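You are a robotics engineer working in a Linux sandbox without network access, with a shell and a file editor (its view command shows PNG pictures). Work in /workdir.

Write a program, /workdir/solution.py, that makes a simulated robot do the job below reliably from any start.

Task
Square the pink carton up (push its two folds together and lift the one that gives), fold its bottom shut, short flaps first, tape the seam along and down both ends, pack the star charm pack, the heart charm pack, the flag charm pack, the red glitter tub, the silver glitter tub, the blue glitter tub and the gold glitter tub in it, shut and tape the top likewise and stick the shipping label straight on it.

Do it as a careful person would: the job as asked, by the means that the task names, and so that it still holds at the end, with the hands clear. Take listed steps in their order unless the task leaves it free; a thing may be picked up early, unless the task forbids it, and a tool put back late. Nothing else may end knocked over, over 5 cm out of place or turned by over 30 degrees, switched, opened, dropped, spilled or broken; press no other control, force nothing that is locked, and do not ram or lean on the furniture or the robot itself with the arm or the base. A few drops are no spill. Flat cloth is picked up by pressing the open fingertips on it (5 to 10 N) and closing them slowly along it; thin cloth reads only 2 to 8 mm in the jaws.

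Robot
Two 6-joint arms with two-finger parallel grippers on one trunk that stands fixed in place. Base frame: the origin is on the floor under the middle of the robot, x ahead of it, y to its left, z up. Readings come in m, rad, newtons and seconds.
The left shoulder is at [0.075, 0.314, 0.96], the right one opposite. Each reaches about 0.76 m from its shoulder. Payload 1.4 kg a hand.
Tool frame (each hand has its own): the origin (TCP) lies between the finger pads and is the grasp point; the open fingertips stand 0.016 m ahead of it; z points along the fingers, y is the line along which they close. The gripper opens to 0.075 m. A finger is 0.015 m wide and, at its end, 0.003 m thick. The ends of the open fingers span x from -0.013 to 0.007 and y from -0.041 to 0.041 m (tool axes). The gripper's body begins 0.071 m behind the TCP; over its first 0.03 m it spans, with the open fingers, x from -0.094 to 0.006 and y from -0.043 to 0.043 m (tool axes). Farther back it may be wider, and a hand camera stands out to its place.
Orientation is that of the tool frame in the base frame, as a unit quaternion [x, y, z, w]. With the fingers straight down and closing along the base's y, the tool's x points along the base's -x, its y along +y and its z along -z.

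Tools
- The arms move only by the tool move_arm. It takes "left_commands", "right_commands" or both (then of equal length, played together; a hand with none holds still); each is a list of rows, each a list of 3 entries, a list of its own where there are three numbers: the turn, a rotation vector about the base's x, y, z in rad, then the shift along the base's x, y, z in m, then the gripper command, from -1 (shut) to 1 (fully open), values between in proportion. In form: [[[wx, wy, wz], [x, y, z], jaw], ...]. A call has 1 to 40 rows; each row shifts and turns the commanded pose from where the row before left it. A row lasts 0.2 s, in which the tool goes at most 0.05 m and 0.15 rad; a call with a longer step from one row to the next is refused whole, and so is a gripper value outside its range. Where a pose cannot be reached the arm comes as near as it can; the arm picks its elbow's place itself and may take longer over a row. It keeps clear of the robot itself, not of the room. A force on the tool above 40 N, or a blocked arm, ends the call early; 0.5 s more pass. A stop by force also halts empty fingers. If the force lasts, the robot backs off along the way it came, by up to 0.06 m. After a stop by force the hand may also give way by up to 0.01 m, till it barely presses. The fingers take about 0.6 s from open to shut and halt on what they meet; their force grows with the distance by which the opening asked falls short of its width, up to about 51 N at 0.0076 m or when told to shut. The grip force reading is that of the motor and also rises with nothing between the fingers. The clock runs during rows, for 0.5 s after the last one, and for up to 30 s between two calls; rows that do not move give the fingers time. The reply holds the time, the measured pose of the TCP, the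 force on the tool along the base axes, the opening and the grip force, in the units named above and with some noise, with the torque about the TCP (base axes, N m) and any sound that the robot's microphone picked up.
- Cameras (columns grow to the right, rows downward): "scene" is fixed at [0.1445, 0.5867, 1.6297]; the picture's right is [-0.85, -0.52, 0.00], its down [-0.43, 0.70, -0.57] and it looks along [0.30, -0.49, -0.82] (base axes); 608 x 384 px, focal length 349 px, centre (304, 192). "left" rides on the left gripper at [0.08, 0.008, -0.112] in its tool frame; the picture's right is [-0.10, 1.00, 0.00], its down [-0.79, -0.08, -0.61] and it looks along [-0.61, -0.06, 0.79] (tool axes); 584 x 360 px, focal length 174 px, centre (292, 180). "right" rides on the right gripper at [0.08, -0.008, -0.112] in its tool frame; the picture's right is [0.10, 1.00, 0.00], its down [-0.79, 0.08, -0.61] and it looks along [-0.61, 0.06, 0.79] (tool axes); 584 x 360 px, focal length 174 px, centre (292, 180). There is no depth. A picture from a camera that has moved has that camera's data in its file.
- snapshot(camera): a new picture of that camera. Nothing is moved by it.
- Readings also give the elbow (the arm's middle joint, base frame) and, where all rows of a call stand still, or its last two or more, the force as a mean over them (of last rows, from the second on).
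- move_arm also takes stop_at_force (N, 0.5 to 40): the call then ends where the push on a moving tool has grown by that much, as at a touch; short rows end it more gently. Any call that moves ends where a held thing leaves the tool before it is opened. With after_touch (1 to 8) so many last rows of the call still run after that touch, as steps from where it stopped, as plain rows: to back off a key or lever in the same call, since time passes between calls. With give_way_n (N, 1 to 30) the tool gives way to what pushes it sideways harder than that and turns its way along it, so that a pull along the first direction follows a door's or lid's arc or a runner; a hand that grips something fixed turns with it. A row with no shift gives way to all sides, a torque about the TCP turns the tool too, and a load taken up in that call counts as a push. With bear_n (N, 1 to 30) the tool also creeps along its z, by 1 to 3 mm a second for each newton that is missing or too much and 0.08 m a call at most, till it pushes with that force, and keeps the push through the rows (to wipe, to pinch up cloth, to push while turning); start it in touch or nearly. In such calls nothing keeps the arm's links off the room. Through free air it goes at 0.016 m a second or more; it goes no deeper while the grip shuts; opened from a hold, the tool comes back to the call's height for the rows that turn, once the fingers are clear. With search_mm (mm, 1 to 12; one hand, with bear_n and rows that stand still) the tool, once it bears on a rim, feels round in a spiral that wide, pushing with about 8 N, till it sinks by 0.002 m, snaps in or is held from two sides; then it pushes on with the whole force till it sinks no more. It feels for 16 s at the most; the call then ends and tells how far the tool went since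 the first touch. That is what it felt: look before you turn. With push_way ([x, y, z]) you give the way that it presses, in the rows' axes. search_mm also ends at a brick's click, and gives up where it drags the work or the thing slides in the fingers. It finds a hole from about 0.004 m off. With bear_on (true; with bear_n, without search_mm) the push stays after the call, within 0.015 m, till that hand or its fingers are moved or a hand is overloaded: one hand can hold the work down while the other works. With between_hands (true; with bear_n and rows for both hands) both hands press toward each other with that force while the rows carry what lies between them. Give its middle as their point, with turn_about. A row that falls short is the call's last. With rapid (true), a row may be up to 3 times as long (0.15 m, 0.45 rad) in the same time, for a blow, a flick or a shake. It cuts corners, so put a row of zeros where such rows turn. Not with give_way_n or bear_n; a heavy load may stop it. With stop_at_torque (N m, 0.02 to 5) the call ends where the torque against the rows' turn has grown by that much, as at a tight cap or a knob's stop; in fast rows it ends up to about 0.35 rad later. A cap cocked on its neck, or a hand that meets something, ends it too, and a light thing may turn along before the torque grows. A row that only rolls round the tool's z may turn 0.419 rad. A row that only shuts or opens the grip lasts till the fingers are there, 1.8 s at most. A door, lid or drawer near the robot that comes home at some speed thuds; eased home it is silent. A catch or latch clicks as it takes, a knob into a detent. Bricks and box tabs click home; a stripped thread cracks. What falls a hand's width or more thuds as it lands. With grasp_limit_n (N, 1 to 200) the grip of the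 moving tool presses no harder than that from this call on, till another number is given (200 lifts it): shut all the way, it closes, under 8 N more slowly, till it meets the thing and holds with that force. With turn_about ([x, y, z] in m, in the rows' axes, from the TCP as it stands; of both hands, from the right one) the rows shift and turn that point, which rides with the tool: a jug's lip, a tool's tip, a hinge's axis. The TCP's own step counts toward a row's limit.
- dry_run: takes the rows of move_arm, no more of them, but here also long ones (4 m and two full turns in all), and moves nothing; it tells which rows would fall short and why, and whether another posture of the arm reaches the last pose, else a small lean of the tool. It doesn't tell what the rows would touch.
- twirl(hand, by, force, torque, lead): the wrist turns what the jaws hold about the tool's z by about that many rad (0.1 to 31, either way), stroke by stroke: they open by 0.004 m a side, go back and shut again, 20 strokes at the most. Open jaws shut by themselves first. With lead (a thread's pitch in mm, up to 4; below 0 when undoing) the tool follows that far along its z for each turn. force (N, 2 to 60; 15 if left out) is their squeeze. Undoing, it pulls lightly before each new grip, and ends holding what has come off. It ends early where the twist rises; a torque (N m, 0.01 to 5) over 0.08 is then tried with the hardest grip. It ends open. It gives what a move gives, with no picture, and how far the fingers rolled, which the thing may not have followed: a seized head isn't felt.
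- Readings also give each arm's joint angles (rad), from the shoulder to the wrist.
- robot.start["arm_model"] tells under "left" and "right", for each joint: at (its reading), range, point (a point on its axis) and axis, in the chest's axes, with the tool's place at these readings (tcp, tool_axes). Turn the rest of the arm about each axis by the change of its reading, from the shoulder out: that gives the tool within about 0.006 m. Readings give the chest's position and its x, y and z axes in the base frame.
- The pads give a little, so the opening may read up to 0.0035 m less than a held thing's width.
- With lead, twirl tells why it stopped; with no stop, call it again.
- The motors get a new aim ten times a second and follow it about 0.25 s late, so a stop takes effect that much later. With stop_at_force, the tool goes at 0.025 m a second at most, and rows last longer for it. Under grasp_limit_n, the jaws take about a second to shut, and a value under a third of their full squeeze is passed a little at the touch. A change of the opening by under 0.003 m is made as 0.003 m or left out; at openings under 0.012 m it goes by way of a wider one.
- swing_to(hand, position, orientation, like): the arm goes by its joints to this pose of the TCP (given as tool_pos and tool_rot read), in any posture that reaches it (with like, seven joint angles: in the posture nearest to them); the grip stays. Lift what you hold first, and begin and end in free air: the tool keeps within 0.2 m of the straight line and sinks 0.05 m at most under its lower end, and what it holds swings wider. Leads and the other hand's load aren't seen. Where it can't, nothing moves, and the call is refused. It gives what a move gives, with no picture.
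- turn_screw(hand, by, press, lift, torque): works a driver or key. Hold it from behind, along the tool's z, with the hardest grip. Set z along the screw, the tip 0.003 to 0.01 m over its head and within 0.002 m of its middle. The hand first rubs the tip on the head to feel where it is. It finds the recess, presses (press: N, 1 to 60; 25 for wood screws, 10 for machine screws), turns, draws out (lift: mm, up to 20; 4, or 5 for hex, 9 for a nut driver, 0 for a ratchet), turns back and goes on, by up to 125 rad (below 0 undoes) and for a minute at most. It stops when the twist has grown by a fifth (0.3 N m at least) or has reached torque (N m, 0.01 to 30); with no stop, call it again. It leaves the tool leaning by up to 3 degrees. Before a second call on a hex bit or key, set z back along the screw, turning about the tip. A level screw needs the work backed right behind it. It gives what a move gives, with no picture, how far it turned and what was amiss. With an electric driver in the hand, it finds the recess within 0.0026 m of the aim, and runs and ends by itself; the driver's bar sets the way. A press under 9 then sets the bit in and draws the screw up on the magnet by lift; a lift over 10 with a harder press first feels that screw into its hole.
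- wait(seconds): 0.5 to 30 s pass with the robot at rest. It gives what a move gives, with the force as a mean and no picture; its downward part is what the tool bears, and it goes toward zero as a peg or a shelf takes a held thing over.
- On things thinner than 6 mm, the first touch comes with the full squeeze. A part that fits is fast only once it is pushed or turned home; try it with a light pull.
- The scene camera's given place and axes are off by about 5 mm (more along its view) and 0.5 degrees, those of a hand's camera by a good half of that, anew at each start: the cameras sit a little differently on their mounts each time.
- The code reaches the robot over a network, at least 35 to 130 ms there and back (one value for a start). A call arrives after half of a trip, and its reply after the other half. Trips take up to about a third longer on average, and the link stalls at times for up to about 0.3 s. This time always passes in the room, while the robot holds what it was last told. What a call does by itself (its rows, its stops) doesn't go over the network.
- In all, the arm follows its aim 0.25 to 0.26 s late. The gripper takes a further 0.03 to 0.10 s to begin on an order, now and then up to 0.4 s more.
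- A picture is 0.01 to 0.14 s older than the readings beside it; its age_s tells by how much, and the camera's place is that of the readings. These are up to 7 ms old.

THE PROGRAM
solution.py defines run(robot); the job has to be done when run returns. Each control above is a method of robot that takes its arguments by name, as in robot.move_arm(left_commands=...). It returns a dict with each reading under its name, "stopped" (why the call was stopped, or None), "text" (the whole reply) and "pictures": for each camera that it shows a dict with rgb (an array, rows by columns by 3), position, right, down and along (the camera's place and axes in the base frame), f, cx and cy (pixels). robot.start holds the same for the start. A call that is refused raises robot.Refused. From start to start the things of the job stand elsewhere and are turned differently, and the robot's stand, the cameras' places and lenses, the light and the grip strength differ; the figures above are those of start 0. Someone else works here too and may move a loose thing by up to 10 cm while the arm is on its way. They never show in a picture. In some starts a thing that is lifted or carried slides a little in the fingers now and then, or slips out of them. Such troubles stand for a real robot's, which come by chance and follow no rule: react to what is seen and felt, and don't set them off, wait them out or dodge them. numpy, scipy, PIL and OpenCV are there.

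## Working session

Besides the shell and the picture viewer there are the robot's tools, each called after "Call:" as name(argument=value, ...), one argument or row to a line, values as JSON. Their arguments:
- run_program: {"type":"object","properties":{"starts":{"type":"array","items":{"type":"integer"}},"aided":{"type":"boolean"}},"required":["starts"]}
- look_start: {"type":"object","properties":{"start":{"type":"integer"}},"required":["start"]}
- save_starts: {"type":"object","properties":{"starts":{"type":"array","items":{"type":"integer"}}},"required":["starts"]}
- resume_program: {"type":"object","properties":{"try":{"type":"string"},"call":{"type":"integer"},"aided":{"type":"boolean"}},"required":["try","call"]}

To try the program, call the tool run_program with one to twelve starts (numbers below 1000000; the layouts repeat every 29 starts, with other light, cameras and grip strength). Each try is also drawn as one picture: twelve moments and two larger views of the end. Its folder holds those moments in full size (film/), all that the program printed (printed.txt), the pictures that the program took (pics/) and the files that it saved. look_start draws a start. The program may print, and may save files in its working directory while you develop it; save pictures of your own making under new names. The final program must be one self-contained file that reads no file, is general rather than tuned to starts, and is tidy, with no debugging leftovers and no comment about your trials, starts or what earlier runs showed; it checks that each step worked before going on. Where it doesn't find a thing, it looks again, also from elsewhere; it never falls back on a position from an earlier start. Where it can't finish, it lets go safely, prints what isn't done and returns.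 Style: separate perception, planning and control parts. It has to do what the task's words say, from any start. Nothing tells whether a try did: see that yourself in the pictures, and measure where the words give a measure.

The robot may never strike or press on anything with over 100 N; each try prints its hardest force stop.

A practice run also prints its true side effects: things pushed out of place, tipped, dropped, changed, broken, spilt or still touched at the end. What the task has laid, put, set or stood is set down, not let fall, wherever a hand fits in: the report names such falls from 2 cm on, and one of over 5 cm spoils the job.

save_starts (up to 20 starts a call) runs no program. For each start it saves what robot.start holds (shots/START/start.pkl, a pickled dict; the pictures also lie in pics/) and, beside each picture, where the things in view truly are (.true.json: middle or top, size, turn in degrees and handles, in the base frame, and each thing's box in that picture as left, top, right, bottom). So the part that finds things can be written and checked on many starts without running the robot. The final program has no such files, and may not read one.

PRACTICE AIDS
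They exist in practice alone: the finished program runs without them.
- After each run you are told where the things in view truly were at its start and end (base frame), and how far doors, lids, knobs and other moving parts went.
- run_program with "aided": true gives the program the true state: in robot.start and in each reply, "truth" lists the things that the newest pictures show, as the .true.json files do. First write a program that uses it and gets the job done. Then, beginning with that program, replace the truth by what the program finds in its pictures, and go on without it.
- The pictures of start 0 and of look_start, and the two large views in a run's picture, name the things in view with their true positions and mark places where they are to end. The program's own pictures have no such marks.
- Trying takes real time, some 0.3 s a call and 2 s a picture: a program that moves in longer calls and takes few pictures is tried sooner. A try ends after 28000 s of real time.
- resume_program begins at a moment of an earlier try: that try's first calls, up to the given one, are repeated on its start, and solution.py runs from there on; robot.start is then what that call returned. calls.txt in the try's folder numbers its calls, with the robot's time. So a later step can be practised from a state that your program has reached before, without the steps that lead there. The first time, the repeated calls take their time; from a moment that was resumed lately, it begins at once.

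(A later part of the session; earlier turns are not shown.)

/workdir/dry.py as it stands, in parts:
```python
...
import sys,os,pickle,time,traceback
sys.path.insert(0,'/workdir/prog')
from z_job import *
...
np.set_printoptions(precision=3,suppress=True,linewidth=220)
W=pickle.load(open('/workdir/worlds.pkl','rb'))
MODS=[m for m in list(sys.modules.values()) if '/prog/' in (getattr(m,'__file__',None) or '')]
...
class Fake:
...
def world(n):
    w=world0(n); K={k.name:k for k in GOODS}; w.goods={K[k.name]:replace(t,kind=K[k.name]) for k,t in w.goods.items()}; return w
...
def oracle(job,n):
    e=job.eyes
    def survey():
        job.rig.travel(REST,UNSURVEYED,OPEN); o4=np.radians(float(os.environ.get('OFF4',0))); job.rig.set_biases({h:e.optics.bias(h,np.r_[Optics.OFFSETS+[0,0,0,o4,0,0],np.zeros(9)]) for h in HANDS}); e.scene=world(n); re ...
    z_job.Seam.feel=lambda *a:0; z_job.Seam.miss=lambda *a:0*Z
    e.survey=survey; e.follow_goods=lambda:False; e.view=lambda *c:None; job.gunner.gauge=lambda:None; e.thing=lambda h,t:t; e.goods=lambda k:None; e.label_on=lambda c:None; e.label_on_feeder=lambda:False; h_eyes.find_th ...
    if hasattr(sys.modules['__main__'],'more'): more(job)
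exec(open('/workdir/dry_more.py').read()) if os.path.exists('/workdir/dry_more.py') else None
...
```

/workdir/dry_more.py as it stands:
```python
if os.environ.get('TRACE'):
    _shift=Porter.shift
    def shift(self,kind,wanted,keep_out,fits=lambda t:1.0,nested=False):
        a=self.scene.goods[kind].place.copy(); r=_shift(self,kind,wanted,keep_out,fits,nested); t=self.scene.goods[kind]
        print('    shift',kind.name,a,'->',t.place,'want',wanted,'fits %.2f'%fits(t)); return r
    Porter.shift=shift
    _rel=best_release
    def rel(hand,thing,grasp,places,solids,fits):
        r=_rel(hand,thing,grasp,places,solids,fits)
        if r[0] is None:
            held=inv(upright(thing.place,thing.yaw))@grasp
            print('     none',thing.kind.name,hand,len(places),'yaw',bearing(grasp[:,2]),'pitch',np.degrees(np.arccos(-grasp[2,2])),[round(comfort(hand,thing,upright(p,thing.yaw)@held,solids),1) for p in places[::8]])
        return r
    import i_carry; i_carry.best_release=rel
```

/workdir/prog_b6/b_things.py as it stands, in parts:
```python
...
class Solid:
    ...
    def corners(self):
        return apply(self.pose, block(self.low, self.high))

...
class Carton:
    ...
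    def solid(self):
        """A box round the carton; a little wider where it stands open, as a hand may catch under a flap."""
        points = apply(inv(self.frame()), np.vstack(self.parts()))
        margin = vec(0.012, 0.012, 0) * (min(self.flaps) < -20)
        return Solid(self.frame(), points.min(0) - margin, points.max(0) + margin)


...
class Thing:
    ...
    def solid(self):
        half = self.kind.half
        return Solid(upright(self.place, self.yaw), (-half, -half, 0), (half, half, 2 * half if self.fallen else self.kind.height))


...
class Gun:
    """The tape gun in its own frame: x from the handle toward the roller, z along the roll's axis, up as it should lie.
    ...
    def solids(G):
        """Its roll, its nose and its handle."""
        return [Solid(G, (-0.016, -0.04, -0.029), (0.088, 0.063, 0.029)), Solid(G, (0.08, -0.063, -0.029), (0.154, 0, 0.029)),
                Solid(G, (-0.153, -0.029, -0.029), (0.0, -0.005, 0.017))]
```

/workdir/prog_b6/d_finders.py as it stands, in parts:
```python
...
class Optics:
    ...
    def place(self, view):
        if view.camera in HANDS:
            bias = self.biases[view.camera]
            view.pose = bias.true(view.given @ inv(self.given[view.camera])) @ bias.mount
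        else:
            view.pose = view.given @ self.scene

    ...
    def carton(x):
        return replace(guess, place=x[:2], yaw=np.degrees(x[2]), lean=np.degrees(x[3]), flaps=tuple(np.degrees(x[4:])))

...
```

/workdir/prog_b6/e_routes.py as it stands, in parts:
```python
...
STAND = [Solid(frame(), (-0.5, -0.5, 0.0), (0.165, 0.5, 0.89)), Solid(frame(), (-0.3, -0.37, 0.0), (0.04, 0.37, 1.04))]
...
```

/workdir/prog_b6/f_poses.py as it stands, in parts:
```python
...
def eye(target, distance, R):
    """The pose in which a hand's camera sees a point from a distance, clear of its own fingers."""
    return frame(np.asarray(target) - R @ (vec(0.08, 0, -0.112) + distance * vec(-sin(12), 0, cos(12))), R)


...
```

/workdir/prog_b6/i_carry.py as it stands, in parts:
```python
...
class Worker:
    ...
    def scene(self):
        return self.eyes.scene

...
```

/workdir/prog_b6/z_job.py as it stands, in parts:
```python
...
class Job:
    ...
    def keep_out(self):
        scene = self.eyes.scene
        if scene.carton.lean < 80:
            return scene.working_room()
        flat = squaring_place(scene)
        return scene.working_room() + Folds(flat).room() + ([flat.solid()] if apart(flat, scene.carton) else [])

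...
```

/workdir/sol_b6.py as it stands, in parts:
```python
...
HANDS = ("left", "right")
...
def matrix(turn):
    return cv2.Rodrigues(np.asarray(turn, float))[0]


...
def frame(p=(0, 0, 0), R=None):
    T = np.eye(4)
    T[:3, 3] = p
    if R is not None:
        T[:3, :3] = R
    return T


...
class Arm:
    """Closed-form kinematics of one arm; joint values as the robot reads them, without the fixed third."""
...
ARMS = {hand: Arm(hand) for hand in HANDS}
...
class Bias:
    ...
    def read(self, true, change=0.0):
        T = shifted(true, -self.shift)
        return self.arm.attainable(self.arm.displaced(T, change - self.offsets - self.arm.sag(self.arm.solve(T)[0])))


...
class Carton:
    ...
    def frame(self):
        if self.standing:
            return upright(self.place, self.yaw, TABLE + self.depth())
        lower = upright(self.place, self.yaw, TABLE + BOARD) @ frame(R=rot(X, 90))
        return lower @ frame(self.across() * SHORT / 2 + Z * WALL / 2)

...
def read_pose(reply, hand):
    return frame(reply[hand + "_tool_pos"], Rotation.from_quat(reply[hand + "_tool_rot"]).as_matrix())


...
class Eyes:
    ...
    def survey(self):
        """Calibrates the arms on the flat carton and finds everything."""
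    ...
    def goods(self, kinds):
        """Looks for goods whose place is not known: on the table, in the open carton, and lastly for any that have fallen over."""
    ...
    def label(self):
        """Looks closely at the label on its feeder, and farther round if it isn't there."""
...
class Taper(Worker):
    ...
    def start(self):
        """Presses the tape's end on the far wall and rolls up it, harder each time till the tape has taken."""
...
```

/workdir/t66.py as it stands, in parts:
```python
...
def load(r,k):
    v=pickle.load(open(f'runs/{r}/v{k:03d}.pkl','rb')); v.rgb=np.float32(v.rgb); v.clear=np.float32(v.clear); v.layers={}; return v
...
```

```bash
cd /workdir; cat prog/j_folds.py; cat prog/m_pack.py
```

```text
from i_carry import *

# ---------------------------------------------------------------------------------------------------------------------
# Control: squaring the carton up, standing it and folding its flaps
# ---------------------------------------------------------------------------------------------------------------------


class Folder(Worker):
    """Works on the open carton. Short flaps are folded while it stands ACROSS the table, long ones at a SLANT."""

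    def slide(self, goal):
        """Draws the flat carton over the table under the fingertips of both hands."""
        rig, carton = self.rig, self.scene.carton
        self.go({hand: sliding(carton, hand, 0.06) for hand in HANDS}, SHUT)
        rig.track({hand: sliding(carton, hand, 0.012) for hand in HANDS}, speed=0.1)
        rig.move({hand: (sliding(carton, hand), -5 * Z) for hand in HANDS}, speed=0.04)
        self.scene.becoming = (goal,)
        for share in (0.3, 0.65, 1.0):
            rig.track({hand: (sliding(partway(carton, goal, share), hand), -5 * Z) for hand in HANDS}, speed=0.06)
        rig.relax()
        rig.move({hand: sliding(goal, hand, 0.05) for hand in HANDS}, speed=0.1)
        self.eyes.carton(goal, lean=0)

    def squeeze(self, folds, left):
        """Pushes the flat carton's right fold till the left one is felt to meet the planted left fingers; returns their pose."""
        rig, across = self.rig, folds.across
        right = shifted(rig.aim("right"), (rig.lag("right")[2] + 0.003) * Z + 0.022 * across)
        rig.move({"left": (left, -8 * Z), "right": [shifted(right, 0.002 * Z - 0.02 * across), right]}, speed=0.05)
        for _ in range(4):
            rig.move({"left": (left, -8 * (across + Z)), "right": (right, 8 * across)}, speed=0.05, hold=1)
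            ahead = rig.lag("right") @ across
            if ahead < 0.004:
                break
            right = shifted(right, (ahead + 0.003) * across)
        left = rig.pose("left")
        folds.feel(rig.pose("right"))
        expect(abs(folds.hinge[0] + LONG / 2) < 0.036, "the fingers missed the carton's folds")
        rig.move({"left": (left, -20 * across - 10 * Z), "right": folds.lifting(2)}, speed=0.05)
        return left

    def square(self):
        if abs(self.scene.carton.lean) < 20:
            return
        if self.scene.carton.lean > 80 and apart(goal := squaring_place(self.scene), self.scene.carton):
            self.slide(goal)
        rig, carton = self.rig, self.scene.carton
        self.scene.becoming = tuple(replace(carton, lean=lean) for lean in (6.0, 35.0, 62.0))
        folds = Folds(carton)
        left, right = folds.left(), folds.right()
        angles = [angle for angle in (7, 12, 20, 30, 45, 60, 75, 90, 100) if angle > 90 - carton.lean]
        flat = carton.lean > 80
        ready = shifted(right, HOVER) if flat else folds.lifting(90 - carton.lean, 0.05)[0]
        rig.move({"left": SHUT, "right": jaw_for(Folds.CRADLE)})
        self.go({"left": shifted(left, HOVER), "right": ready})
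        self.eyes.check_unmoved(*HANDS)
        down = {"left": left, "right": right} if flat else {"left": left}
        rig.track({hand: shifted(T, 0.022 * Z) for hand, T in down.items()}, speed=0.12)
        rig.move({hand: shifted(T, 0.01 * Z) for hand, T in down.items()}, speed=0.04)
        expect(rig.touch_down(down, 0.024), "the fingers don't meet the table")
        left, inward = rig.pose("left"), -folds.across
        if flat:
            left = self.squeeze(folds, left)
        for first in range(0, len(angles), 2):
            lifts = [folds.lifting(angle) for angle in angles[first:first + 2]]
            rig.move({"left": [(left, -(push @ inward) * inward - 8 * Z) for _, push in lifts], "right": lifts}, speed=0.1)
        rig.move({"right": folds.lifting(108)})
        rig.relax("left")
        rig.move({"left": [shifted(left, 0.012 * (Z - inward)), shifted(left, 0.08 * (Z - inward))]})
        rig.move({"right": [folds.lifting(angle) for angle in (120, 129, 135)]}, speed=0.1)
        rig.move({"right": [folds.lifting(120), folds.lifting(100)[0], shifted(folds.lifting(85)[0], 0.035 * (Z + inward))]}, speed=0.15)
        expect(abs(self.eyes.carton(replace(carton, lean=6.0), lean=15).lean) < 20, "the carton did not stay square")

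    def stand(self):
        """Stands the lying carton up by a flap of the end that faces the robot."""
        rig, lying = self.rig, self.scene.carton
        if lying.standing:
            return
        before, around, bent = upper_flap_grip(lying)
        self.go({"left": REST["left"], "right": before}, OPEN)
        self.eyes.check_unmoved("right")
        rig.track({"right": around}, speed=0.1)
        rig.move({"right": [(blend(around, bent, 0.5), 0.0), (bent, SHUT)]}, speed=0.04)
        self.grip("right", SHUT, 0.0005, 0.008, "the carton's flap")
        rig.relax("right")
        goal = self.scene.stood(lying)
        self.scene.becoming = goal, replace(goal, place=lying.place), replace(lying, place=goal.place)
        raised, over, down = shifted(bent, 0.1 * Z), standing_grip(goal, 17, 0.03, 0.055), standing_grip(goal, 15, 0, 0.005)
        rig.move({"right": raised}, speed=0.12)
        rig.track({"right": [frame((raised[:3, 3] + over[:3, 3]) / 2 + [-0.03, 0, 0.04], pointing(0, 30, -10)), over]})
        rig.move({"right": down}, speed=0.04, hold=1)
        self.let_go("right", 0.0, backed(down, 0.04))
        self.eyes.carton(goal, lean=12, loose=SIDES)

    def draw_back(self):
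        """Draws the standing carton back to where it was stood, by the flap at the right hand's side."""
        rig, carton = self.rig, self.scene.carton
        stood = self.scene.stood(carton)
        goal = replace(carton, place=stood.place, yaw=stood.yaw)

        def pose(share, rise):
            return standing_grip(partway(carton, goal, share), -carton.angle("right"), 0, rise)

        self.go({"left": REST["left"], "right": backed(pose(0, 0.005), 0.055)}, 0.0)
        rig.track({"right": pose(0, 0.005)}, speed=0.1)
        self.grip("right", SHUT, 0.0005, 0.008, "the long flap")
        self.scene.becoming = (goal,)
        for share in (0.3, 0.65, 1, 1):
            rig.track({"right": pose(share, 0.008)}, speed=0.07, turn=0.4)
        self.let_go("right", 0.0, backed(pose(1, 0.005), 0.055))
        self.eyes.carton(goal, loose=goal.loose())

    def ramp_down(self, side):
        """Starts a short flap off, bearing on it so steeply that the open carton neither slides nor folds flat."""
        rig, carton = self.rig, self.scene.carton
        start = max(0.0, carton.angle(side))
        ready = shifted(ramping(carton, side, start), 0.012 * Z + 0.004 * hinge_axes(carton, side)[0])
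        self.go({"right": shifted(ready, 0.015 * Z)}, SHUT)
        rig.track({"right": ready})
        for angle in (12, 24, 35, 44, 52):
            rig.move({"right": (ramping(carton, side, max(angle, start)), -4 * Z)})
            rig.correct("right", gain=0.5)
        rig.relax("right")
        rig.move({"right": [ramping(carton, side, 35, 0.002), shifted(ramping(carton, side, 20, 0.006), 0.03 * Z)]}, speed=0.12)
        self.eyes.carton(carton.folded(**{side: 28.0}), loose=(side,))

    def fold_short_flaps(self):
        """Bends both short flaps far inward at once, so that they stay nearly shut."""
        rig, carton = self.rig, self.scene.carton
        if not carton.floored and min(carton.angle("near"), carton.angle("far")) < 18:
            for side in ("far", "near"):
                self.go({"left": REST["left"]})
                self.ramp_down(side)
            carton = self.scene.carton
        starts = dict(zip(HANDS, (carton.angle("near"), carton.angle("far"))))
        self.scene.becoming = (carton.folded(near=65, far=65),)
        self.go({hand: overbending(carton, hand, starts[hand], 0.035) for hand in HANDS}, SHUT)
        rig.track({hand: overbending(carton, hand, starts[hand], 0.012) for hand in HANDS})
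        for angle in (-15, 0, 15, 30, 45, 60, 75, 90, 105, 120, 132, 140)[:-1 if carton.floored else None]:
            if angle > min(starts.values()):
                rig.track({hand: overbending(carton, hand, max(angle, starts[hand] + 5)) for hand in HANDS})
        rig.relax()
        rig.move({hand: [overbending(carton, hand, *at) for at in ((115, 0.002), (80, 0.006), (50, 0.02), (20, 0.03))] for hand in HANDS},
                 speed=0.12)
        carton = self.eyes.carton(carton.folded(near=66, far=66), loose=SIDES)
        expect(min(carton.angle("near"), carton.angle("far")) > 52, "a short flap sprang back")

    def tuck(self, grip):
        """Bends the gripped left flap in over the short ones while the right hand holds these down."""
        rig, carton = self.rig, self.scene.carton
        start = carton.angle("near")
        rig.track({"right": between_flaps(carton, start, 0.01)}, speed=0.12)
        for angle in (75, 88, 100, 100):
            rig.track({"right": (between_flaps(carton, max(angle, start)), -0.22 * max(angle - start, 0) * Z)}, speed=0.05)
        expect(rig.lag("right")[2] < 0.008, "the short flaps don't go down")
        for angle in (15, 30, 45):
            rig.track({"left": (grip.pose(carton, max(angle, carton.angle("left"))), -0.05 * angle * Z)})
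        rig.relax("right")
        rig.move({"right": [between_flaps(carton, 100, 0.03), between_flaps(carton, 100, 0.14)]}, speed=0.15)
        self.go({"right": vantage("right", carton, self.scene.solids())})
        for angle in (58, 70):
            rig.track({"left": (grip.pose(carton, angle), -0.08 * angle * Z)})
        rig.relax("left")
        rig.move({"left": grip.pose(carton, 38)})

    def start_long_flap(self):
        """Gets the left flap in over the short ones, which it then holds by itself, and draws the carton to its slant by it."""
        if not FlapGrip(self.scene.carton).within_reach:
            self.draw_back()
        rig, carton = self.rig, self.scene.carton
        goal = replace(carton, place=self.scene.bench(), yaw=SLANT - 3).folded(left=32, near=86, far=86)
        start, grip = carton.angle("left"), FlapGrip(carton)
        tucked = carton.loose() == HANDS and start > 22
        if tucked and abs(carton.yaw - goal.yaw) < 9:
            return
        right = vantage("right", carton, self.scene.solids()) if tucked else between_flaps(carton, 100, 0.14)
        self.go({"left": grip.pose(carton, start, 0.06)}, 0.2)
        self.go({"right": right}, OPEN)
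        self.eyes.check_unmoved(*HANDS)
        rig.track({"left": grip.pose(carton, start)}, speed=0.1)
        rig.move({"left": grip.pose(carton, start)})
        self.grip("left", SHUT, 0.0005, 0.008, "the long flap")
        self.scene.becoming = replace(carton, flaps=goal.flaps), goal
        if not tucked:
            self.tuck(grip)
        for share in (0, 0.3, 0.65, 1, 1):
            rig.track({"left": shifted(grip.pose(partway(carton, goal, share), 38), 0.003 * Z)}, speed=0.07, turn=0.4)
        self.let_go("left", -0.3, grip.pose(goal, 38, 0.06))
        carton = self.eyes.carton(goal, loose=HANDS)
        expect(carton.angle("left") > 22, "the long flap did not go in over the short ones")
        expect(abs(carton.yaw - goal.yaw) < 9, "the carton did not turn")

    def fold_long_flaps(self):
        """Presses both long flaps shut at once, from opposite sides; they then stay half shut."""
        rig, carton = self.rig, self.scene.carton
        starts = {side: carton.angle(side) - 3 for side in HANDS}
        self.scene.becoming = (carton.folded(left=42, right=42),)
        self.go({side: pressing(carton, side, starts[side], 0.035, 0.02) for side in HANDS}, SHUT)
        rig.track({side: pressing(carton, side, starts[side], 0.012) for side in HANDS})
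        for left, against in ((38, 12), (48, 16), (60, 16), (74, 15), (86, 12), (93, 12)):
            angles = left, min(starts["right"] + against, 9)
            rig.track({side: (pressing(carton, side, max(angle, starts[side])), flap_push(carton, side, angle, starts[side]))
                       for side, angle in zip(HANDS, angles)})
        for angle in (10, 24, 40, 56, 70, 82, 93):
            push = flap_push(carton, "right", angle, starts["right"])
            rig.move({"left": (pressing(carton, "left", 93), -10 * Z - 0.6 * push * [1, 1, 0]),
                      "right": (pressing(carton, "right", max(angle, starts["right"])), push)})
            rig.correct("right")
        rig.relax()
        rig.move({side: [pressing(carton, side, *at) for at in ((70, 0.003), (48, 0.012), (35, 0.035))] for side in HANDS}, speed=0.1)
        carton = self.eyes.carton(carton.folded(left=42, right=42, near=88, far=88), loose=HANDS)
        expect(min(carton.angle("left"), carton.angle("right")) > 34, "a long flap sprang back")

    def hold_shut(self):
        """Shuts both long flaps with the left fingers, which stay on them."""
        rig, carton = self.rig, self.scene.carton
        start = min(carton.angle("left"), carton.angle("right"), 80)
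        self.go({"left": astride(carton, start, 0.04)[0]}, OPEN)
        rig.track({"left": astride(carton, start, 0.008)[0]}, speed=0.1)
        for angle in (55, 68, 80, 91):
            pose, opening = astride(carton, angle)
            rig.track({"left": (pose, jaw_for(opening), -11 * ramp(angle, start, 90) * Z)}, speed=0.05)
        self.scene.carton, self.scene.becoming = carton.folded(left=90, right=90, near=90, far=90), (carton,)
from l_tape import *

# ---------------------------------------------------------------------------------------------------------------------
# Control: packing
# ---------------------------------------------------------------------------------------------------------------------


class Packer(Worker):
    """Packs the goods with the right hand, to which the left one brings those that it can't take where they stand."""

    def __init__(self, rig, eyes, porter):
        super().__init__(rig, eyes)
        self.porter = porter

    def flare(self):
        """Bends both short flaps outward at once, which makes room for the hand."""
        rig, carton = self.rig, self.scene.carton
        starts = dict(zip(HANDS, (carton.angle("near"), carton.angle("far"))))
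        ready = {hand: flaring(carton, hand, starts[hand], 0.014)[0] for hand in HANDS}
        self.go({hand: shifted(T, 0.045 * Z) for hand, T in ready.items()}, SHUT)
        self.eyes.check_unmoved(*HANDS)
        rig.track(ready, speed=0.1)
        for angle in (-8, -25, -42, -54, -60):
            rig.track({hand: flaring(carton, hand, min(angle, starts[hand])) for hand in HANDS}, speed=0.08)
        rig.relax()
        back = {hand: flaring(carton, hand, -25, 0.008)[0] for hand in HANDS}
        rig.move({hand: [flaring(carton, hand, -42, 0.002)[0], T, shifted(T, 0.05 * Z)] for hand, T in back.items()}, speed=0.1)
        carton = self.eyes.carton(carton.folded(near=-27, far=-27), loose=SIDES)
        expect(max(carton.angle("near"), carton.angle("far")) < -17, "a short flap sprang back")

    def grasp(self, thing):
        return stowing_grasp(thing, self.scene.solids("table", thing.kind))

    def bring(self, kind, first):
        """Has a thing set down where the right hand can take it; for the first in turn that place is cleared if need be."""
        def handy(thing):
            return self.grasp(thing)[1]

        scene = self.scene
        if handy(scene.goods[kind]) < 0.3:
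            self.porter.shift(kind, scene.handover(), [scene.carton.solid()], handy)
        if first and handy(scene.goods[kind]) < 0.08:
            self.porter.hand_over(kind, [scene.carton.solid()], handy)
        return handy(scene.goods[kind]) > 0.08

    def pack(self, count):
        """Packs the goods in their order till so many are in; one that can't be got at yet waits for the next."""
        scene = self.scene
        if scene.missing():
            self.eyes.goods(scene.missing())
        while len(scene.packed) < count:
            waiting = [kind for kind in GOODS if kind in scene.goods]
            kind = next((kind for kind in waiting if self.bring(kind, kind == waiting[0])), None)
            self.stow(kind or max(waiting, key=lambda kind: self.grasp(scene.goods[kind])[1]))

    def stow(self, kind):
        rig, scene = self.rig, self.scene
        self.go({"left": REST["left"]})
        self.porter.take("right", kind, self.grasp)
        self.go({"right": Stowage.way(scene.carton, kind)[0]})
        scene.carton = self.eyes.glance("right") or self.eyes.carton(scene.carton, ["left"], lean=2)
        *way, down = Stowage.way(scene.carton, kind)
        for T in way:
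            rig.track({"right": T}, speed=0.12)
        rig.move({"right": down}, speed=0.05, hold=1)
        self.porter.unload()
        scene.packed += (kind,)
        rig.move({"right": jaw_for(rig.opening("right") + 0.01)}, hold=2)
        rig.move({"right": way[::-1]}, speed=0.12)
```

```bash
cd /workdir; cat runs/065_start58/pics/007_left.json; echo; cat runs/065_start58/pics/000_left.json; echo; ls runs/065_start58; sed -n 1,140p prog/c_sight.py
```

```text
{"position": [0.3928, 0.14, 1.014], "right": [0.1321, -0.2429, 0.961], "down": [-0.9815, 0.1036, 0.1611], "along": [-0.1387, -0.9645, -0.2248], "f": 173.7, "cx": 292.0, "cy": 180.0, "age_s": 0.04}
{"position": [0.2604, 0.2863, 1.0669], "right": [0.1054, 0.9944, 0.0075], "down": [0.7814, -0.0875, 0.6178], "along": [0.615, -0.0592, -0.7863], "f": 173.7, "cx": 292.0, "cy": 180.0, "age_s": 0.03}
calls.txt
film
film.png
pics
printed.txt
solution.py
from b_things import *

# ---------------------------------------------------------------------------------------------------------------------
# Perception: pictures, and fitting the outlines of models to them
# ---------------------------------------------------------------------------------------------------------------------

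BALL = np.array([unit(p) for p in itertools.product((-1, 0, 1), repeat=3) if any(p)])


def sample(image, pixels):
    flat = np.asarray(pixels, np.float32).reshape(-1, 2).clip(-1e4, 1e4)
    padded = np.resize(flat, (-(-len(flat) // 1024) * 1024, 2)).reshape(-1, 1024, 2)
    values = cv2.remap(image, padded[..., 0], padded[..., 1], cv2.INTER_LINEAR, borderMode=cv2.BORDER_REPLICATE)
    return values.reshape((-1,) + image.shape[2:])[:len(flat)].reshape(np.shape(pixels)[:-1] + image.shape[2:])


def balanced(rgb):
    """The picture with its colour cast taken out, judged by the grey table and walls."""
    few = rgb[::3, ::3].reshape(-1, 3)
    log = np.log(few + 4)
    red, blue = log[:, 0] - log[:, 1], log[:, 2] - log[:, 1]
    grey = (few[:, 1] > 50) & (few.max(1) < 250) & (abs(red) < 0.13) & (abs(blue) < 0.2)
    cast = vec(np.median(red[grey]), 0, np.median(blue[grey])) if grey.sum() > 300 else np.zeros(3)
    return (rgb * np.exp(-cast)).astype(np.float32)


def grid(low, high, height, step):
    """Level points in rows along x and columns along y."""
    x, y = np.meshgrid(*(np.arange(a, b, step) for a, b in zip(low, high)), indexing="ij")
    return np.dstack([x, y, np.full_like(x, height)])


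def camera_pose(picture):
    return frame(picture["position"], axes(picture["along"], x=picture["right"]))


class View:
    """A picture, the pose of the camera that took it, and which of its pixels the robot itself hides."""

    # Ranges of log(red / green) and log(blue / green), and a mix of the channels that steps across the colour's edge.
    COLOURS = {"pink": ((0.15, 0.85), (-0.06, 0.35), (1.0, -1.8, 0.8)),
               "orange": ((0.3, 1.5), (-4.0, -0.55), (0.7, 0.3, -1.0)),
               "blue": ((-4.0, -0.25), (0.3, 3.0), (-1.0, 0.0, 1.0))}

    def __init__(self, camera, picture):
        self.camera, self.given = camera, camera_pose(picture)
        self.pose = self.given
        self.rgb = cv2.GaussianBlur(balanced(np.asarray(picture["rgb"], np.float32)), (0, 0), 0.6)
        self.f, self.centre = picture["f"], vec(picture["cx"] - 0.5, picture["cy"] - 0.5)
        self.clear = np.zeros(self.rgb.shape[:2], np.float32)
        self.clear[2:-2, 2:-2] = 1
        self.layers = {}

    def pixels(self, local):
        return local[..., :2] / np.maximum(local[..., 2:], 2e-3) * self.f + self.centre

    def project(self, points):
        return self.pixels(apply(inv(self.pose), points))

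    def silhouette(self, parts):
        """The mask of convex parts, given in the camera's frame."""
        mask = np.zeros(self.rgb.shape[:2], np.uint8)
        for part in parts:
            if part[:, 2].max() > 0.01:
                hull = cv2.convexHull((self.pixels(part).clip(-2e4, 2e4) * 16).astype(np.int32))
                cv2.fillConvexPoly(mask, hull, 1, shift=4)
        return mask

    def hide(self, parts, T=np.eye(4), margin=6):
        mask = self.silhouette([apply(inv(self.pose) @ T, part) for part in parts])
        self.clear[cv2.dilate(mask, np.ones((2 * margin + 1,) * 2, np.uint8)) > 0] = 0

    def hide_balls(self, spheres):
        self.hide([ball[:3] + ball[3] * BALL for ball in spheres if apply(inv(self.pose), ball[:3])[2] > ball[3]], margin=1)

    def without(self, parts):
        """A copy in which some convex parts hide what lies behind them."""
        other = copy.copy(self)
        other.clear = self.clear.copy()
        other.hide(parts, margin=2)
        return other

    def above_row(self, row):
        """A copy in which all that lies above a row is in sight."""
        other = copy.copy(self)
        other.clear = np.zeros_like(self.clear)
        other.clear[2:row, 2:-2] = 1
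        return other

    def lookup(self, points):
        """The colours at points of the room, and which of the points are in sight."""
        pixels = self.project(points)
        return sample(self.rgb, pixels), sample(self.clear, pixels) > 0.99

    def table_grey(self):
        rgb, seen = self.lookup(grid((0.3, -0.7), (0.75, 0.4), TABLE, 0.01))
        grey = seen & (rgb.min(2) > 0.85 * rgb.max(2)) & (rgb.min(2) > 60)
        return np.median(rgb[grey]) if grey.sum() > 20 else 160.0

    def edges(self):
        if "edges" not in self.layers:
            green = np.log(self.rgb[..., 1] + 20)
            slope = np.hypot(cv2.Sobel(green, -1, 1, 0), cv2.Sobel(green, -1, 0, 1)) / 8
            self.layers["edges"] = cv2.GaussianBlur(np.float32(ramp(slope, 0.015, 0.1)), (0, 0), 1.0)
        return self.layers["edges"]

    def layer(self, colour):
        """Where a colour is, and a measure of it that changes linearly across an edge."""
        if colour == "black":
            light = self.rgb.mean(2)
            return np.float32(light < 0.45 * np.percentile(light[::4, ::4], 80)), -light
        if colour == "lit pink":
            mask, amount = self.layer("pink")
            red = self.rgb[..., 0]
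            return mask * (red > 0.78 * cv2.dilate(red * mask, np.ones((9, 9), np.uint8))), red + 0.5 * amount
        if colour == "deep blue":
            mask, amount = self.layer("blue")
            return mask * (amount > 0.5 * cv2.dilate(amount, np.ones((15, 15), np.uint8))), self.rgb[..., 2].copy()
        if colour not in self.layers:
            (red_low, red_high), (blue_low, blue_high), mix = self.COLOURS[colour]
            log = np.log(self.rgb + 4)
            red, blue = log[..., 0] - log[..., 1], log[..., 2] - log[..., 1]
            mask = (red > red_low) & (red < red_high) & (blue > blue_low) & (blue < blue_high) & (self.rgb.max(2) > 28)
            self.layers[colour] = mask.astype(np.float32), self.rgb @ np.float32(mix)
        return self.layers[colour]


def ramp(value, low, high):
    return np.clip((value - low) / (high - low), 0, 1)


class Plan:
    """What several views show at one height, seen from straight above, and how much of each colour is where."""

    def __init__(self, views, low, high, height, step):
        self.points, self.step = grid(low, high, height, step), step
        total, weights = np.full(self.points.shape, 1e-6), np.full(self.points.shape[:2], 1e-6)
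        for view in views:
            rgb, seen = view.lookup(self.points)
            ray = view.pose[:3, 3] - self.points
```

```bash
cd /workdir; cat > replay.py <<'E'
"""python3 replay.py RUN_startS ..: redo the survey from a run's pictures, store the scene as world S"""
import sys,glob,json,pickle
from PIL import Image
import dry
from dry import *
import d_finders,g_rig,h_eyes
for m in MODS:
    for n in ('search_carton','flap_angle','gun_near','fit_carton'): 
        import importlib
src={}
exec(compile(open('/workdir/sol_b6.py').read() if False else '', 'x','exec'),src)
def pic(f):
    d=json.load(open(f[:-4]+'.json')); d['rgb']=np.asarray(Image.open(f).convert('RGB')); return d
E
cat > replay.py <<'E'
"""python3 replay.py RUN_startS ..: redo the survey from a run's pictures, store the scene as world S"""
import sys,glob,json,pickle,os
sys.path.insert(0,'/workdir/prog')
from PIL import Image
from z_job import *
np.set_printoptions(precision=3,suppress=True,linewidth=220)
def pic(f):
    d=json.load(open(f[:-4]+'.json')); d['rgb']=np.asarray(Image.open(f).convert('RGB')); return d
class Play:
    class Refused(Exception): pass
    def __init__(s,run):
        n=int(run.split('start')[-1]); s.files=sorted(glob.glob(f'/workdir/runs/{run}/pics/*.png'))
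        s.start=pickle.load(open(f'/workdir/shots/{n}/start.pkl','rb')); s.files=[f for f in s.files if '/000_' not in f]
        s.now={k:v for k,v in s.start.items() if k!='pictures'}; s.T={h:read_pose(s.now,h) for h in HANDS}
    def put(s):
        for h in HANDS: s.now[h+'_tool_pos']=s.T[h][:3,3].tolist(); s.now[h+'_tool_rot']=Rotation.from_matrix(s.T[h][:3,:3]).as_quat().tolist()
        s.now['stopped']=None; return dict(s.now)
    def move_arm(s,**k):
        for key,rows in k.items():
            h=key[:-9]
            for w,d,j in rows: s.T[h]=frame(s.T[h][:3,3]+d,matrix(w)@s.T[h][:3,:3]); s.now[h+'_width']=(j+1)*0.0375
        return s.put()
    def swing_to(s,hand,position,orientation): s.T[hand]=frame(position,Rotation.from_quat(orientation).as_matrix()); return s.put()
    def snapshot(s,camera):
        f=s.files.pop(0); assert camera in f,(camera,f); return {'pictures':{camera:pic(f)}}
if __name__=='__main__':
    W=pickle.load(open('/workdir/worlds.pkl','rb'))
    for run in sys.argv[1:]:
        for h in HANDS: ARMS[h].base=Arm(h).base
        job=Job(Play(run)); job.eyes.survey(); sc=job.eyes.scene; n=int(run.split('start')[-1]); W[n]=sc
        print(n,sc.carton.place,round(sc.carton.yaw),'front',round(sc.front,3),'label',sc.label.place,round(sc.label.yaw),[(k.name[:4],t.place,round(t.yaw)) for k,t in sc.goods.items()],len(sc.clutter))
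    pickle.dump(W,open('/workdir/worlds.pkl','wb'))
E
ls shots | tr '\n' ' '
```

```text
0 1 10 11 12 13 14 15 16 17 18 19 2 20 21 22 23 24 25 26 27 28 3 4 5 6 7 8 9 
```

Call:
save_starts(
  starts=[58,59,61,65,66,67,72,77,78,80,85,86],
)

```text
shots/58: start.pkl, pics/000_scene.true.json, pics/000_right.true.json, pics/000_left.true.json
shots/59: start.pkl, pics/000_scene.true.json, pics/000_right.true.json, pics/000_left.true.json
shots/61: start.pkl, pics/000_scene.true.json, pics/000_right.true.json, pics/000_left.true.json
shots/65: start.pkl, pics/000_scene.true.json, pics/000_right.true.json, pics/000_left.true.json
shots/66: start.pkl, pics/000_scene.true.json, pics/000_right.true.json, pics/000_left.true.json
shots/67: start.pkl, pics/000_scene.true.json, pics/000_right.true.json, pics/000_left.true.json
shots/72: start.pkl, pics/000_scene.true.json, pics/000_right.true.json, pics/000_left.true.json
shots/77: start.pkl, pics/000_scene.true.json, pics/000_right.true.json, pics/000_left.true.json
shots/78: start.pkl, pics/000_scene.true.json, pics/000_right.true.json, pics/000_left.true.json
shots/80: start.pkl, pics/000_scene.true.json, pics/000_right.true.json, pics/000_left.true.json
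shots/85: start.pkl, pics/000_scene.true.json, pics/000_right.true.json, pics/000_left.true.json
shots/86: start.pkl, pics/000_scene.true.json, pics/000_right.true.json, pics/000_left.true.json
```

```bash
cd /workdir; cp worlds.pkl worlds_pre.pkl; time OMP_NUM_THREADS=1 python3 replay.py 065_start58 065_start61 065_start77 065_start72 065_start66 065_start78 065_start85 2>&1 | tail -20; TRACE=1 OMP_NUM_THREADS=1 python3 dry.py -l "make room" 58
```

```text
58 [ 0.514 -0.09 ] -95 front 0.286 label [0.619 0.141] 20 [('star', array([0.419, 0.161]), 3), ('hear', array([0.427, 0.274]), 21), ('flag', array([0.507, 0.08 ]), 14), ('red ', array([0.514, 0.285]), 0), ('blue', array([0.539, 0.2  ]), 0), ('gold', array([0.623, 0.277]), 0), ('silv', array([0.384, 0.087]), 0)] 4
61 [ 0.436 -0.143] -91 front 0.238 label [0.551 0.112] 3 [('star', array([0.384, 0.155]), -24), ('hear', array([0.471, 0.166]), 20), ('flag', array([0.455, 0.021]), -4), ('red ', array([0.326, 0.07 ]), 0), ('blue', array([0.372, 0.256]), 0), ('gold', array([0.304, 0.172]), 0), ('silv', array([0.391, 0.068]), 0)] 6
77 [ 0.52  -0.219] -83 front 0.334 label [0.679 0.063] -12 [('star', array([ 0.527, -0.043]), 22), ('hear', array([0.518, 0.034]), -8), ('flag', array([0.596, 0.129]), 36), ('red ', array([ 0.36 , -0.125]), 0), ('blue', array([0.425, 0.109]), 0), ('gold', array([0.408, 0.025]), 0), ('silv', array([ 0.443, -0.055]), 0)] 6
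72 [ 0.547 -0.272] -103 front 0.338 label [0.69  0.025] -3 [('star', array([0.61, 0.13]), -36), ('flag', array([0.521, 0.068]), -48), ('red ', array([ 0.422, -0.051]), 0), ('blue', array([0.612, 0.003]), 0), ('gold', array([ 0.496, -0.024]), 0)] 6
66 [ 0.484 -0.244] -83 front 0.378 label [0.738 0.068] -3 [('star', array([ 0.45 , -0.028]), -9), ('hear', array([0.525, 0.122]), 0), ('flag', array([0.449, 0.211]), 18), ('red ', array([ 0.664, -0.002]), 0), ('blue', array([ 0.645, -0.09 ]), 0), ('gold', array([0.611, 0.096]), 0), ('silv', array([0.541, 0.005]), 0)] 7
78 [ 0.533 -0.274] -88 front 0.334 label [ 0.683 -0.023] -8 [('star', array([0.411, 0.11 ]), 12), ('hear', array([0.712, 0.084]), 0), ('flag', array([ 0.581, -0.078]), 10), ('red ', array([ 0.411, -0.004]), 0), ('blue', array([0.547, 0.103]), 0), ('gold', array([ 0.493, -0.051]), 0), ('silv', array([0.402, 0.195]), 0)] 7
85 [ 0.507 -0.171] -90 front 0.378 label [0.733 0.025] 10 [('star', array([0.478, 0.029]), 8), ('hear', array([0.466, 0.143]), 20), ('flag', array([0.65 , 0.079]), -22), ('red ', array([ 0.639, -0.005]), 0), ('blue', array([0.445, 0.238]), 0), ('gold', array([0.571, 0.103]), 0), ('silv', array([0.667, 0.241]), 0)] 6
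    shift star charm pack [0.419 0.161] -> [0.421 0.185] want [0.51  0.135] fits 1.00
    shift silver glitter tub [0.384 0.087] -> [0.346 0.185] want [0.51  0.135] fits 1.00
     none flag charm pack left 0 yaw -76.5 pitch 11.999999999999988 []
    shift flag charm pack [0.507 0.08 ] -> [0.507 0.08 ] want [0.51  0.135] fits 0.94
     none flag charm pack left 0 yaw -76.5 pitch 11.999999999999988 []
    shift flag charm pack [0.507 0.08 ] -> [0.507 0.08 ] want [0.51  0.135] fits 0.94
    shift star charm pack [0.421 0.185] -> [0.436 0.2  ] want [0.51  0.135] fits 1.00
     none flag charm pack left 0 yaw -76.5 pitch 11.999999999999988 []
    shift flag charm pack [0.507 0.08 ] -> [0.507 0.08 ] want [0.38  0.085] fits 0.94
     none flag charm pack left 0 yaw -76.5 pitch 11.999999999999988 []
    shift flag charm pack [0.507 0.08 ] -> [0.507 0.08 ] want [0.38  0.085] fits 1.00
58

t=64 cpu=2
   TROUBLE make room: the goods stay in the way ['make_room:63', 'make_room:191', 'soft:10']
real	0m59.566s
user	0m59.278s
sys	0m0.297s
```

```bash
cd /workdir; cat > plan_view.py <<'E'
import sys; from dry import *
from PIL import Image,ImageDraw
def draw(sc,keep=(),name='v/a.png',extra=()):
    S=900; im=Image.new('RGB',(int(1.4*S),int(0.7*S)),'white'); d=ImageDraw.Draw(im)
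    P=lambda p:((0.5-p[1])*S,(0.88-p[0])*S)
    def box(s,c):
        h=cv2.convexHull(np.float32([P(p) for p in s.corners()]))[:,0]; d.polygon([tuple(p) for p in h],outline=c)
    for s in keep: box(s,'orange')
    for s in sc.clutter: box(s,'black')
    for s in STAND: box(s,'grey')
    box(sc.carton.solid(),'magenta')
    for s in Gun.solids(sc.gun): box(s,'blue')
    for k,t in sc.goods.items(): box(t.solid(),'green'); d.text(P(t.place),k.name[:4],fill='green')
    d.line([P((sc.front,0.5)),P((sc.front,-0.9))],fill='red'); d.line([P((0.2,sc.side)),P((0.88,sc.side))],fill='red')
    for p in extra: d.ellipse([P(p)[0]-2,P(p)[1]-2,P(p)[0]+2,P(p)[1]+2],fill='red')
    im.save(name)
if __name__=='__main__':
    n=int(sys.argv[1]); r=Fake(n); job=r.job=Job(r); oracle(job,n); job.eyes.survey(); print(job.eyes.scene.side); draw(job.eyes.scene,job.keep_out())
E
python3 plan_view.py 58
```

```text
0.29800000000000115
```

View /workdir/v/a.png

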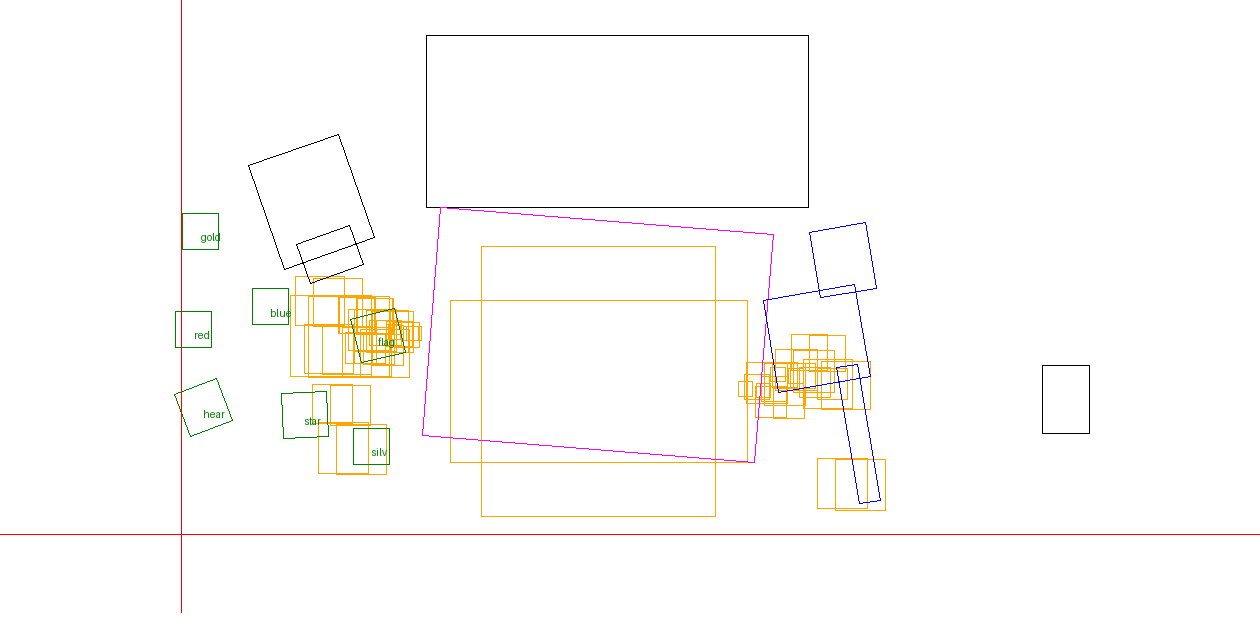

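View /workdir/runs/065_start58/pics/024_left.png

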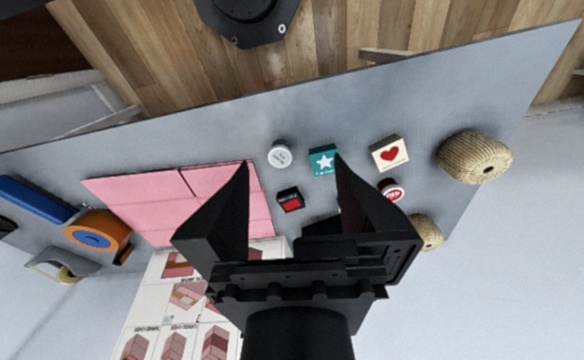

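```bash
cd /workdir; sed -n 140,175p prog/c_sight.py; grep -n "def table_edges" -A62 prog/d_finders.py; python3 - <<'E'
import sys; sys.path.insert(0,'/workdir')
from dry import *
for n in W:
    w=world(n); print(n,round(w.front,3),round(w.side,3),round(max(t.place[1] for t in w.goods.values()),3),len(w.clutter))
E
```

```text
            ray = view.pose[:3, 3] - self.points
            weight = seen * (ray[..., 2].clip(0) / (ray * ray).sum(2)) ** 3
            total += rgb * (weight / view.table_grey())[..., None]
            weights += weight
        self.seen, self.rgb = weights > 0.002, np.float32(total / weights[..., None])
        log = np.log(self.rgb + 0.03)
        red, blue, light = log[..., 0] - log[..., 1], log[..., 2] - log[..., 1], self.rgb.mean(2)
        around = cv2.medianBlur(np.uint8(100 * light.clip(0.75, 1.2)), 2 * round(0.05 / step) + 1) / 100
        ridge = cv2.morphologyEx(np.log(light + 0.03), cv2.MORPH_TOPHAT, np.ones((2 * round(0.004 / step) + 1,) * 2))
        light, tint = light / around, np.hypot(red, blue)
        slopes = [cv2.Sobel(cv2.GaussianBlur(np.log(self.rgb + 0.15), (0, 0), 0.001 / step), -1, *way) / (8 * step)
                  for way in ((1, 0), (0, 1))]
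        self.layers = {
            "edge": ramp(np.linalg.norm(np.dstack(slopes), axis=2), 20, 120),
            "teal": ramp(red, -0.1, -0.3) * ramp(abs(blue), 0.35, 0.2) * ramp(light, 0.3, 0.5),
            "red": ramp(red, 0.25, 0.6) * ramp(abs(blue), 0.6, 0.35) * ramp(self.rgb[..., 0], 0.4, 0.6),
            "blue": ramp(blue, 0.1, 0.3) * ramp(red, -0.05, -0.2) * ramp(self.rgb[..., 2], 0.25, 0.4),
            "yellow": ramp(blue, -0.15, -0.45) * ramp(red, 0.42, 0.32) * ramp(light, 0.4, 0.6),
            "cream": ramp(blue, -0.03, -0.09) * ramp(tint, 0.45, 0.3) * ramp(light, 0.95, 1.15),
            "white": ramp(tint, 0.3, 0.15) * ramp(light, 1.0, 1.25),
            "pale": ramp(light, 0.9, 1.2),
            "grey": ramp(tint, 0.25, 0.12) * ramp(light, 0.55, 0.75),
            "rim": ramp(ridge, 0.02, 0.1),
            "charcoal": ramp(light, 0.9, 0.6) * ramp(light, 0.1, 0.22) * ramp(red, 0.7, 0.4),
            "wood": ramp(red - blue, 0.25, 0.45) * ramp(blue, -0.1, -0.2),
            "odd": np.maximum(ramp(abs(light - 0.83), 0.3, 0.4), ramp(tint, 0.14, 0.22)),
            "table": ramp(tint, 0.22, 0.14) * ramp(red - blue, 0.09, 0.04) * ramp(light, 0.45, 0.6)}

    def layer(self, name):
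        values = 1 - self.layers[name[4:]] if name.startswith("not ") else self.layers[name]
        return np.float32(values * self.seen)

    def match(self, zones, shape, yaws, taken=()):
        """The place and yaw at which rings of given colours fit best, and the score, from 0 to 1.

        A zone is (inner size, outer size, colour); shape(u, v) is the size of the ring that a point lies on.
261:def table_edges(views):
262-    """The x of the table's front edge and the y of its left one."""
263-    plan = Plan(views, *TABLE_AREA, TABLE, 0.004)
264-    wood = plan.layer("wood")[:, 70:-70].mean(1)
265-    front = plan.points[np.flatnonzero(wood[:80] > 0.5 * wood.max()).max(), 0, 0] + plan.step
266-    strip = np.log(plan.rgb[abs(plan.points[:, 0, 0] - front - 0.18) < 0.15] + 0.03)
267-    step = np.linalg.norm(np.median(strip[:, 2:] - strip[:, :-2], 0), axis=1)
268-    return front, plan.points[0, 1 + (step * (plan.points[0, 1:-1, 1] > 0.25)).argmax(), 1]
269-
270-
271-def find_clutter(views, front, side, known):
272-    """Boxes round what stands on the table besides the known solids."""
273-    plan = Plan(views, *TABLE_AREA, TABLE, 0.004)
274-    cover = np.minimum(plan.layer("not table"), Plan(views, *TABLE_AREA, TABLE + 0.05, plan.step).layer("not table"))
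275-    taken = (cv2.blur(cover, (3, 3)) > 0.4) & (abs(plan.points[..., 0] - front - 0.225) < 0.205) & (plan.points[..., 1] < side)
276-    for solid in known:
277-        taken &= solid.distance(plan.points) > 0.012 + min(0.06, 1.1 * (solid.corners()[:, 2].max() - TABLE))
278-    taken = cv2.morphologyEx(np.uint8(taken), cv2.MORPH_CLOSE, np.ones((3, 3)))
279-    count, labels = cv2.connectedComponents(cv2.morphologyEx(taken, cv2.MORPH_OPEN, np.ones((5, 5))))
280-    solids = []
281-    for blob in (plan.points[labels == label] for label in range(1, count)):
282-        low, size = blob.min(0), np.ptp(blob, axis=0)
283-        if size[1] > 0.3 and low[0] > front + 0.3:
284-            solids.append(Solid(frame(low, rot(Y, 18)), (0, 0, 0), (0.1, size[1], 0.31)))
285-        elif len(blob) > 80:
286-            solids.append(Solid(frame(low), (0, 0, 0), size + (0.075 if low[1] > 0 else 0.1) * Z))
287-    return solids
0 0.286 0.49 0.288 6
1 0.334 0.342 0.154 5
4 0.234 0.342 0.13 6
6 0.238 0.39 0.169 6
7 0.214 0.342 0.215 6
8 0.374 0.338 0.213 6
10 0.334 0.438 0.222 6
14 0.334 0.286 0.131 5
19 0.334 0.338 0.128 5
20 0.334 0.338 0.197 5
24 0.378 0.338 0.198 7
28 0.286 0.386 0.167 6
2 0.238 0.386 0.173 6
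16 0.338 0.39 0.204 7
18 0.286 0.49 0.268 6
22 0.334 0.438 0.229 6
25 0.238 0.338 0.148 6
27 0.374 0.29 0.241 5
58 0.286 0.298 0.285 4
61 0.238 0.438 0.256 6
77 0.334 0.342 0.129 6
72 0.338 0.29 0.13 6
66 0.378 0.254 0.211 7
78 0.334 0.338 0.195 7
85 0.378 0.386 0.241 6
```

```bash
cd /workdir; ls -d runs/06[0-5]_* | tr '\n' ' '; cat > t69.py <<'E'
import sys; from replay import *
import h_eyes,d_finders
out={}
for run in sys.argv[2:]:
    n=int(run.split('start')[-1])
    if not os.path.exists(f'shots/{n}'): continue
    for h in HANDS: ARMS[h].base=Arm(h).base
    def te(views):
        pickle.dump([views],open(f'/tmp/views_{n}.pkl','wb')); raise StopIteration
    h_eyes.table_edges=te; h_eyes.find_gun=lambda *a:np.eye(4); h_eyes.find_thing=lambda *a:(None,1)
    try: Job(Play(run)).eyes.survey()
    except StopIteration: print(n,end=' ',flush=True)
    except Exception as e: print(n,'ERR',e)
E
df -h /tmp | tail -1
```

```text
runs/060_start1 runs/060_start11 runs/060_start12 runs/060_start18 runs/060_start2 runs/060_start24 runs/060_start28 runs/060_start3 runs/060_start4 runs/060_start5 runs/060_start6 runs/060_start9 runs/061_start11 runs/061_start12 runs/061_start13 runs/061_start15 runs/061_start17 runs/061_start18 runs/061_start21 runs/061_start23 runs/061_start24 runs/061_start26 runs/061_start5 runs/061_start6 runs/062_start0 runs/062_start11 runs/062_start14 runs/062_start15 runs/062_start18 runs/062_start21 runs/062_start23 runs/062_start24 runs/062_start26 runs/062_start3 runs/062_start5 runs/062_start9 runs/063_start0 runs/063_start11 runs/063_start14 runs/063_start15 runs/063_start18 runs/063_start21 runs/063_start23 runs/063_start24 runs/063_start26 runs/063_start3 runs/063_start5 runs/063_start9 runs/064_start31 runs/064_start33 runs/064_start34 runs/064_start39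 runs/064_start40 runs/064_start44 runs/064_start45 runs/064_start47 runs/064_start50 runs/064_start52 runs/064_start53 runs/064_start54 runs/065_start58 runs/065_start59 runs/065_start61 runs/065_start65 runs/065_start66 runs/065_start67 runs/065_start72 runs/065_start77 runs/065_start78 runs/065_start80 runs/065_start85 runs/065_start86 /dev/vda        252G   17G   65G  21% /
```

```bash
cd /workdir; sed -i 's|pickle.dump(\[views\],open(f./tmp/views_{n}.pkl.,.wb.)); raise|p=Plan(views,*TABLE_AREA,TABLE,0.004); pickle.dump((p.points,p.rgb,p.seen,p.layers,d_finders.table_edges(views)),open(f"/tmp/plan_{n}.pkl","wb")); raise|' t69.py; grep -n TABLE_AREA prog/d_finders.py | head -2
(OMP_NUM_THREADS=1 python3 t69.py x $(ls runs | grep '^065_') 060_start1 060_start2 060_start4 060_start28 > /tmp/o1 2>&1 &  OMP_NUM_THREADS=1 python3 t69.py x $(ls runs | grep '^063_') 061_start12 061_start13 061_start17 061_start6 > /tmp/o2 2>&1; wait); cat /tmp/o1 /tmp/o2
```

```text
258:TABLE_AREA = (0.17, -0.95), (0.9, 0.6)
263:    plan = Plan(views, *TABLE_AREA, TABLE, 0.004)
58 59 61 65 66 67 72 77 78 80 85 86 1 2 4 28 0 11 14 15 18 21 23 24 26 3 5 9 12 13 17 6 
```

```bash
cd /workdir; cat > t70.py <<'E'
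import glob,pickle,numpy as np,cv2
from PIL import Image,ImageDraw
tiles=[]
for f in sorted(glob.glob('/tmp/plan_*.pkl'),key=lambda f:int(f[10:-4])%29):
    n=int(f[10:-4]); P,rgb,seen,L,(front,side)=pickle.load(open(f,'rb'))
    k=P[0,:,1]>0.0
    im=Image.fromarray(np.uint8((rgb[::-1,k][:,::-1]*150).clip(0,255))); d=ImageDraw.Draw(im)
    x=(0.6-side)/0.004-1; d.line([(x,0),(x,12)],fill='red'); d.line([(x,170),(x,183)],fill='red'); d.text((100,0),f'{n}/{n%29} {side:.2f}',fill='yellow'); tiles.append(np.asarray(im))
h,w=tiles[0].shape[:2]; tiles+= [tiles[0]*0]*(-len(tiles)%8)
Image.fromarray(np.vstack([np.hstack(tiles[i:i+8]) for i in range(0,len(tiles),8)])).resize((int(8*w*1.3),int(len(tiles)//8*h*1.3))).save('v/a.png')
E
python3 t70.py
```

```text
(no output)
```

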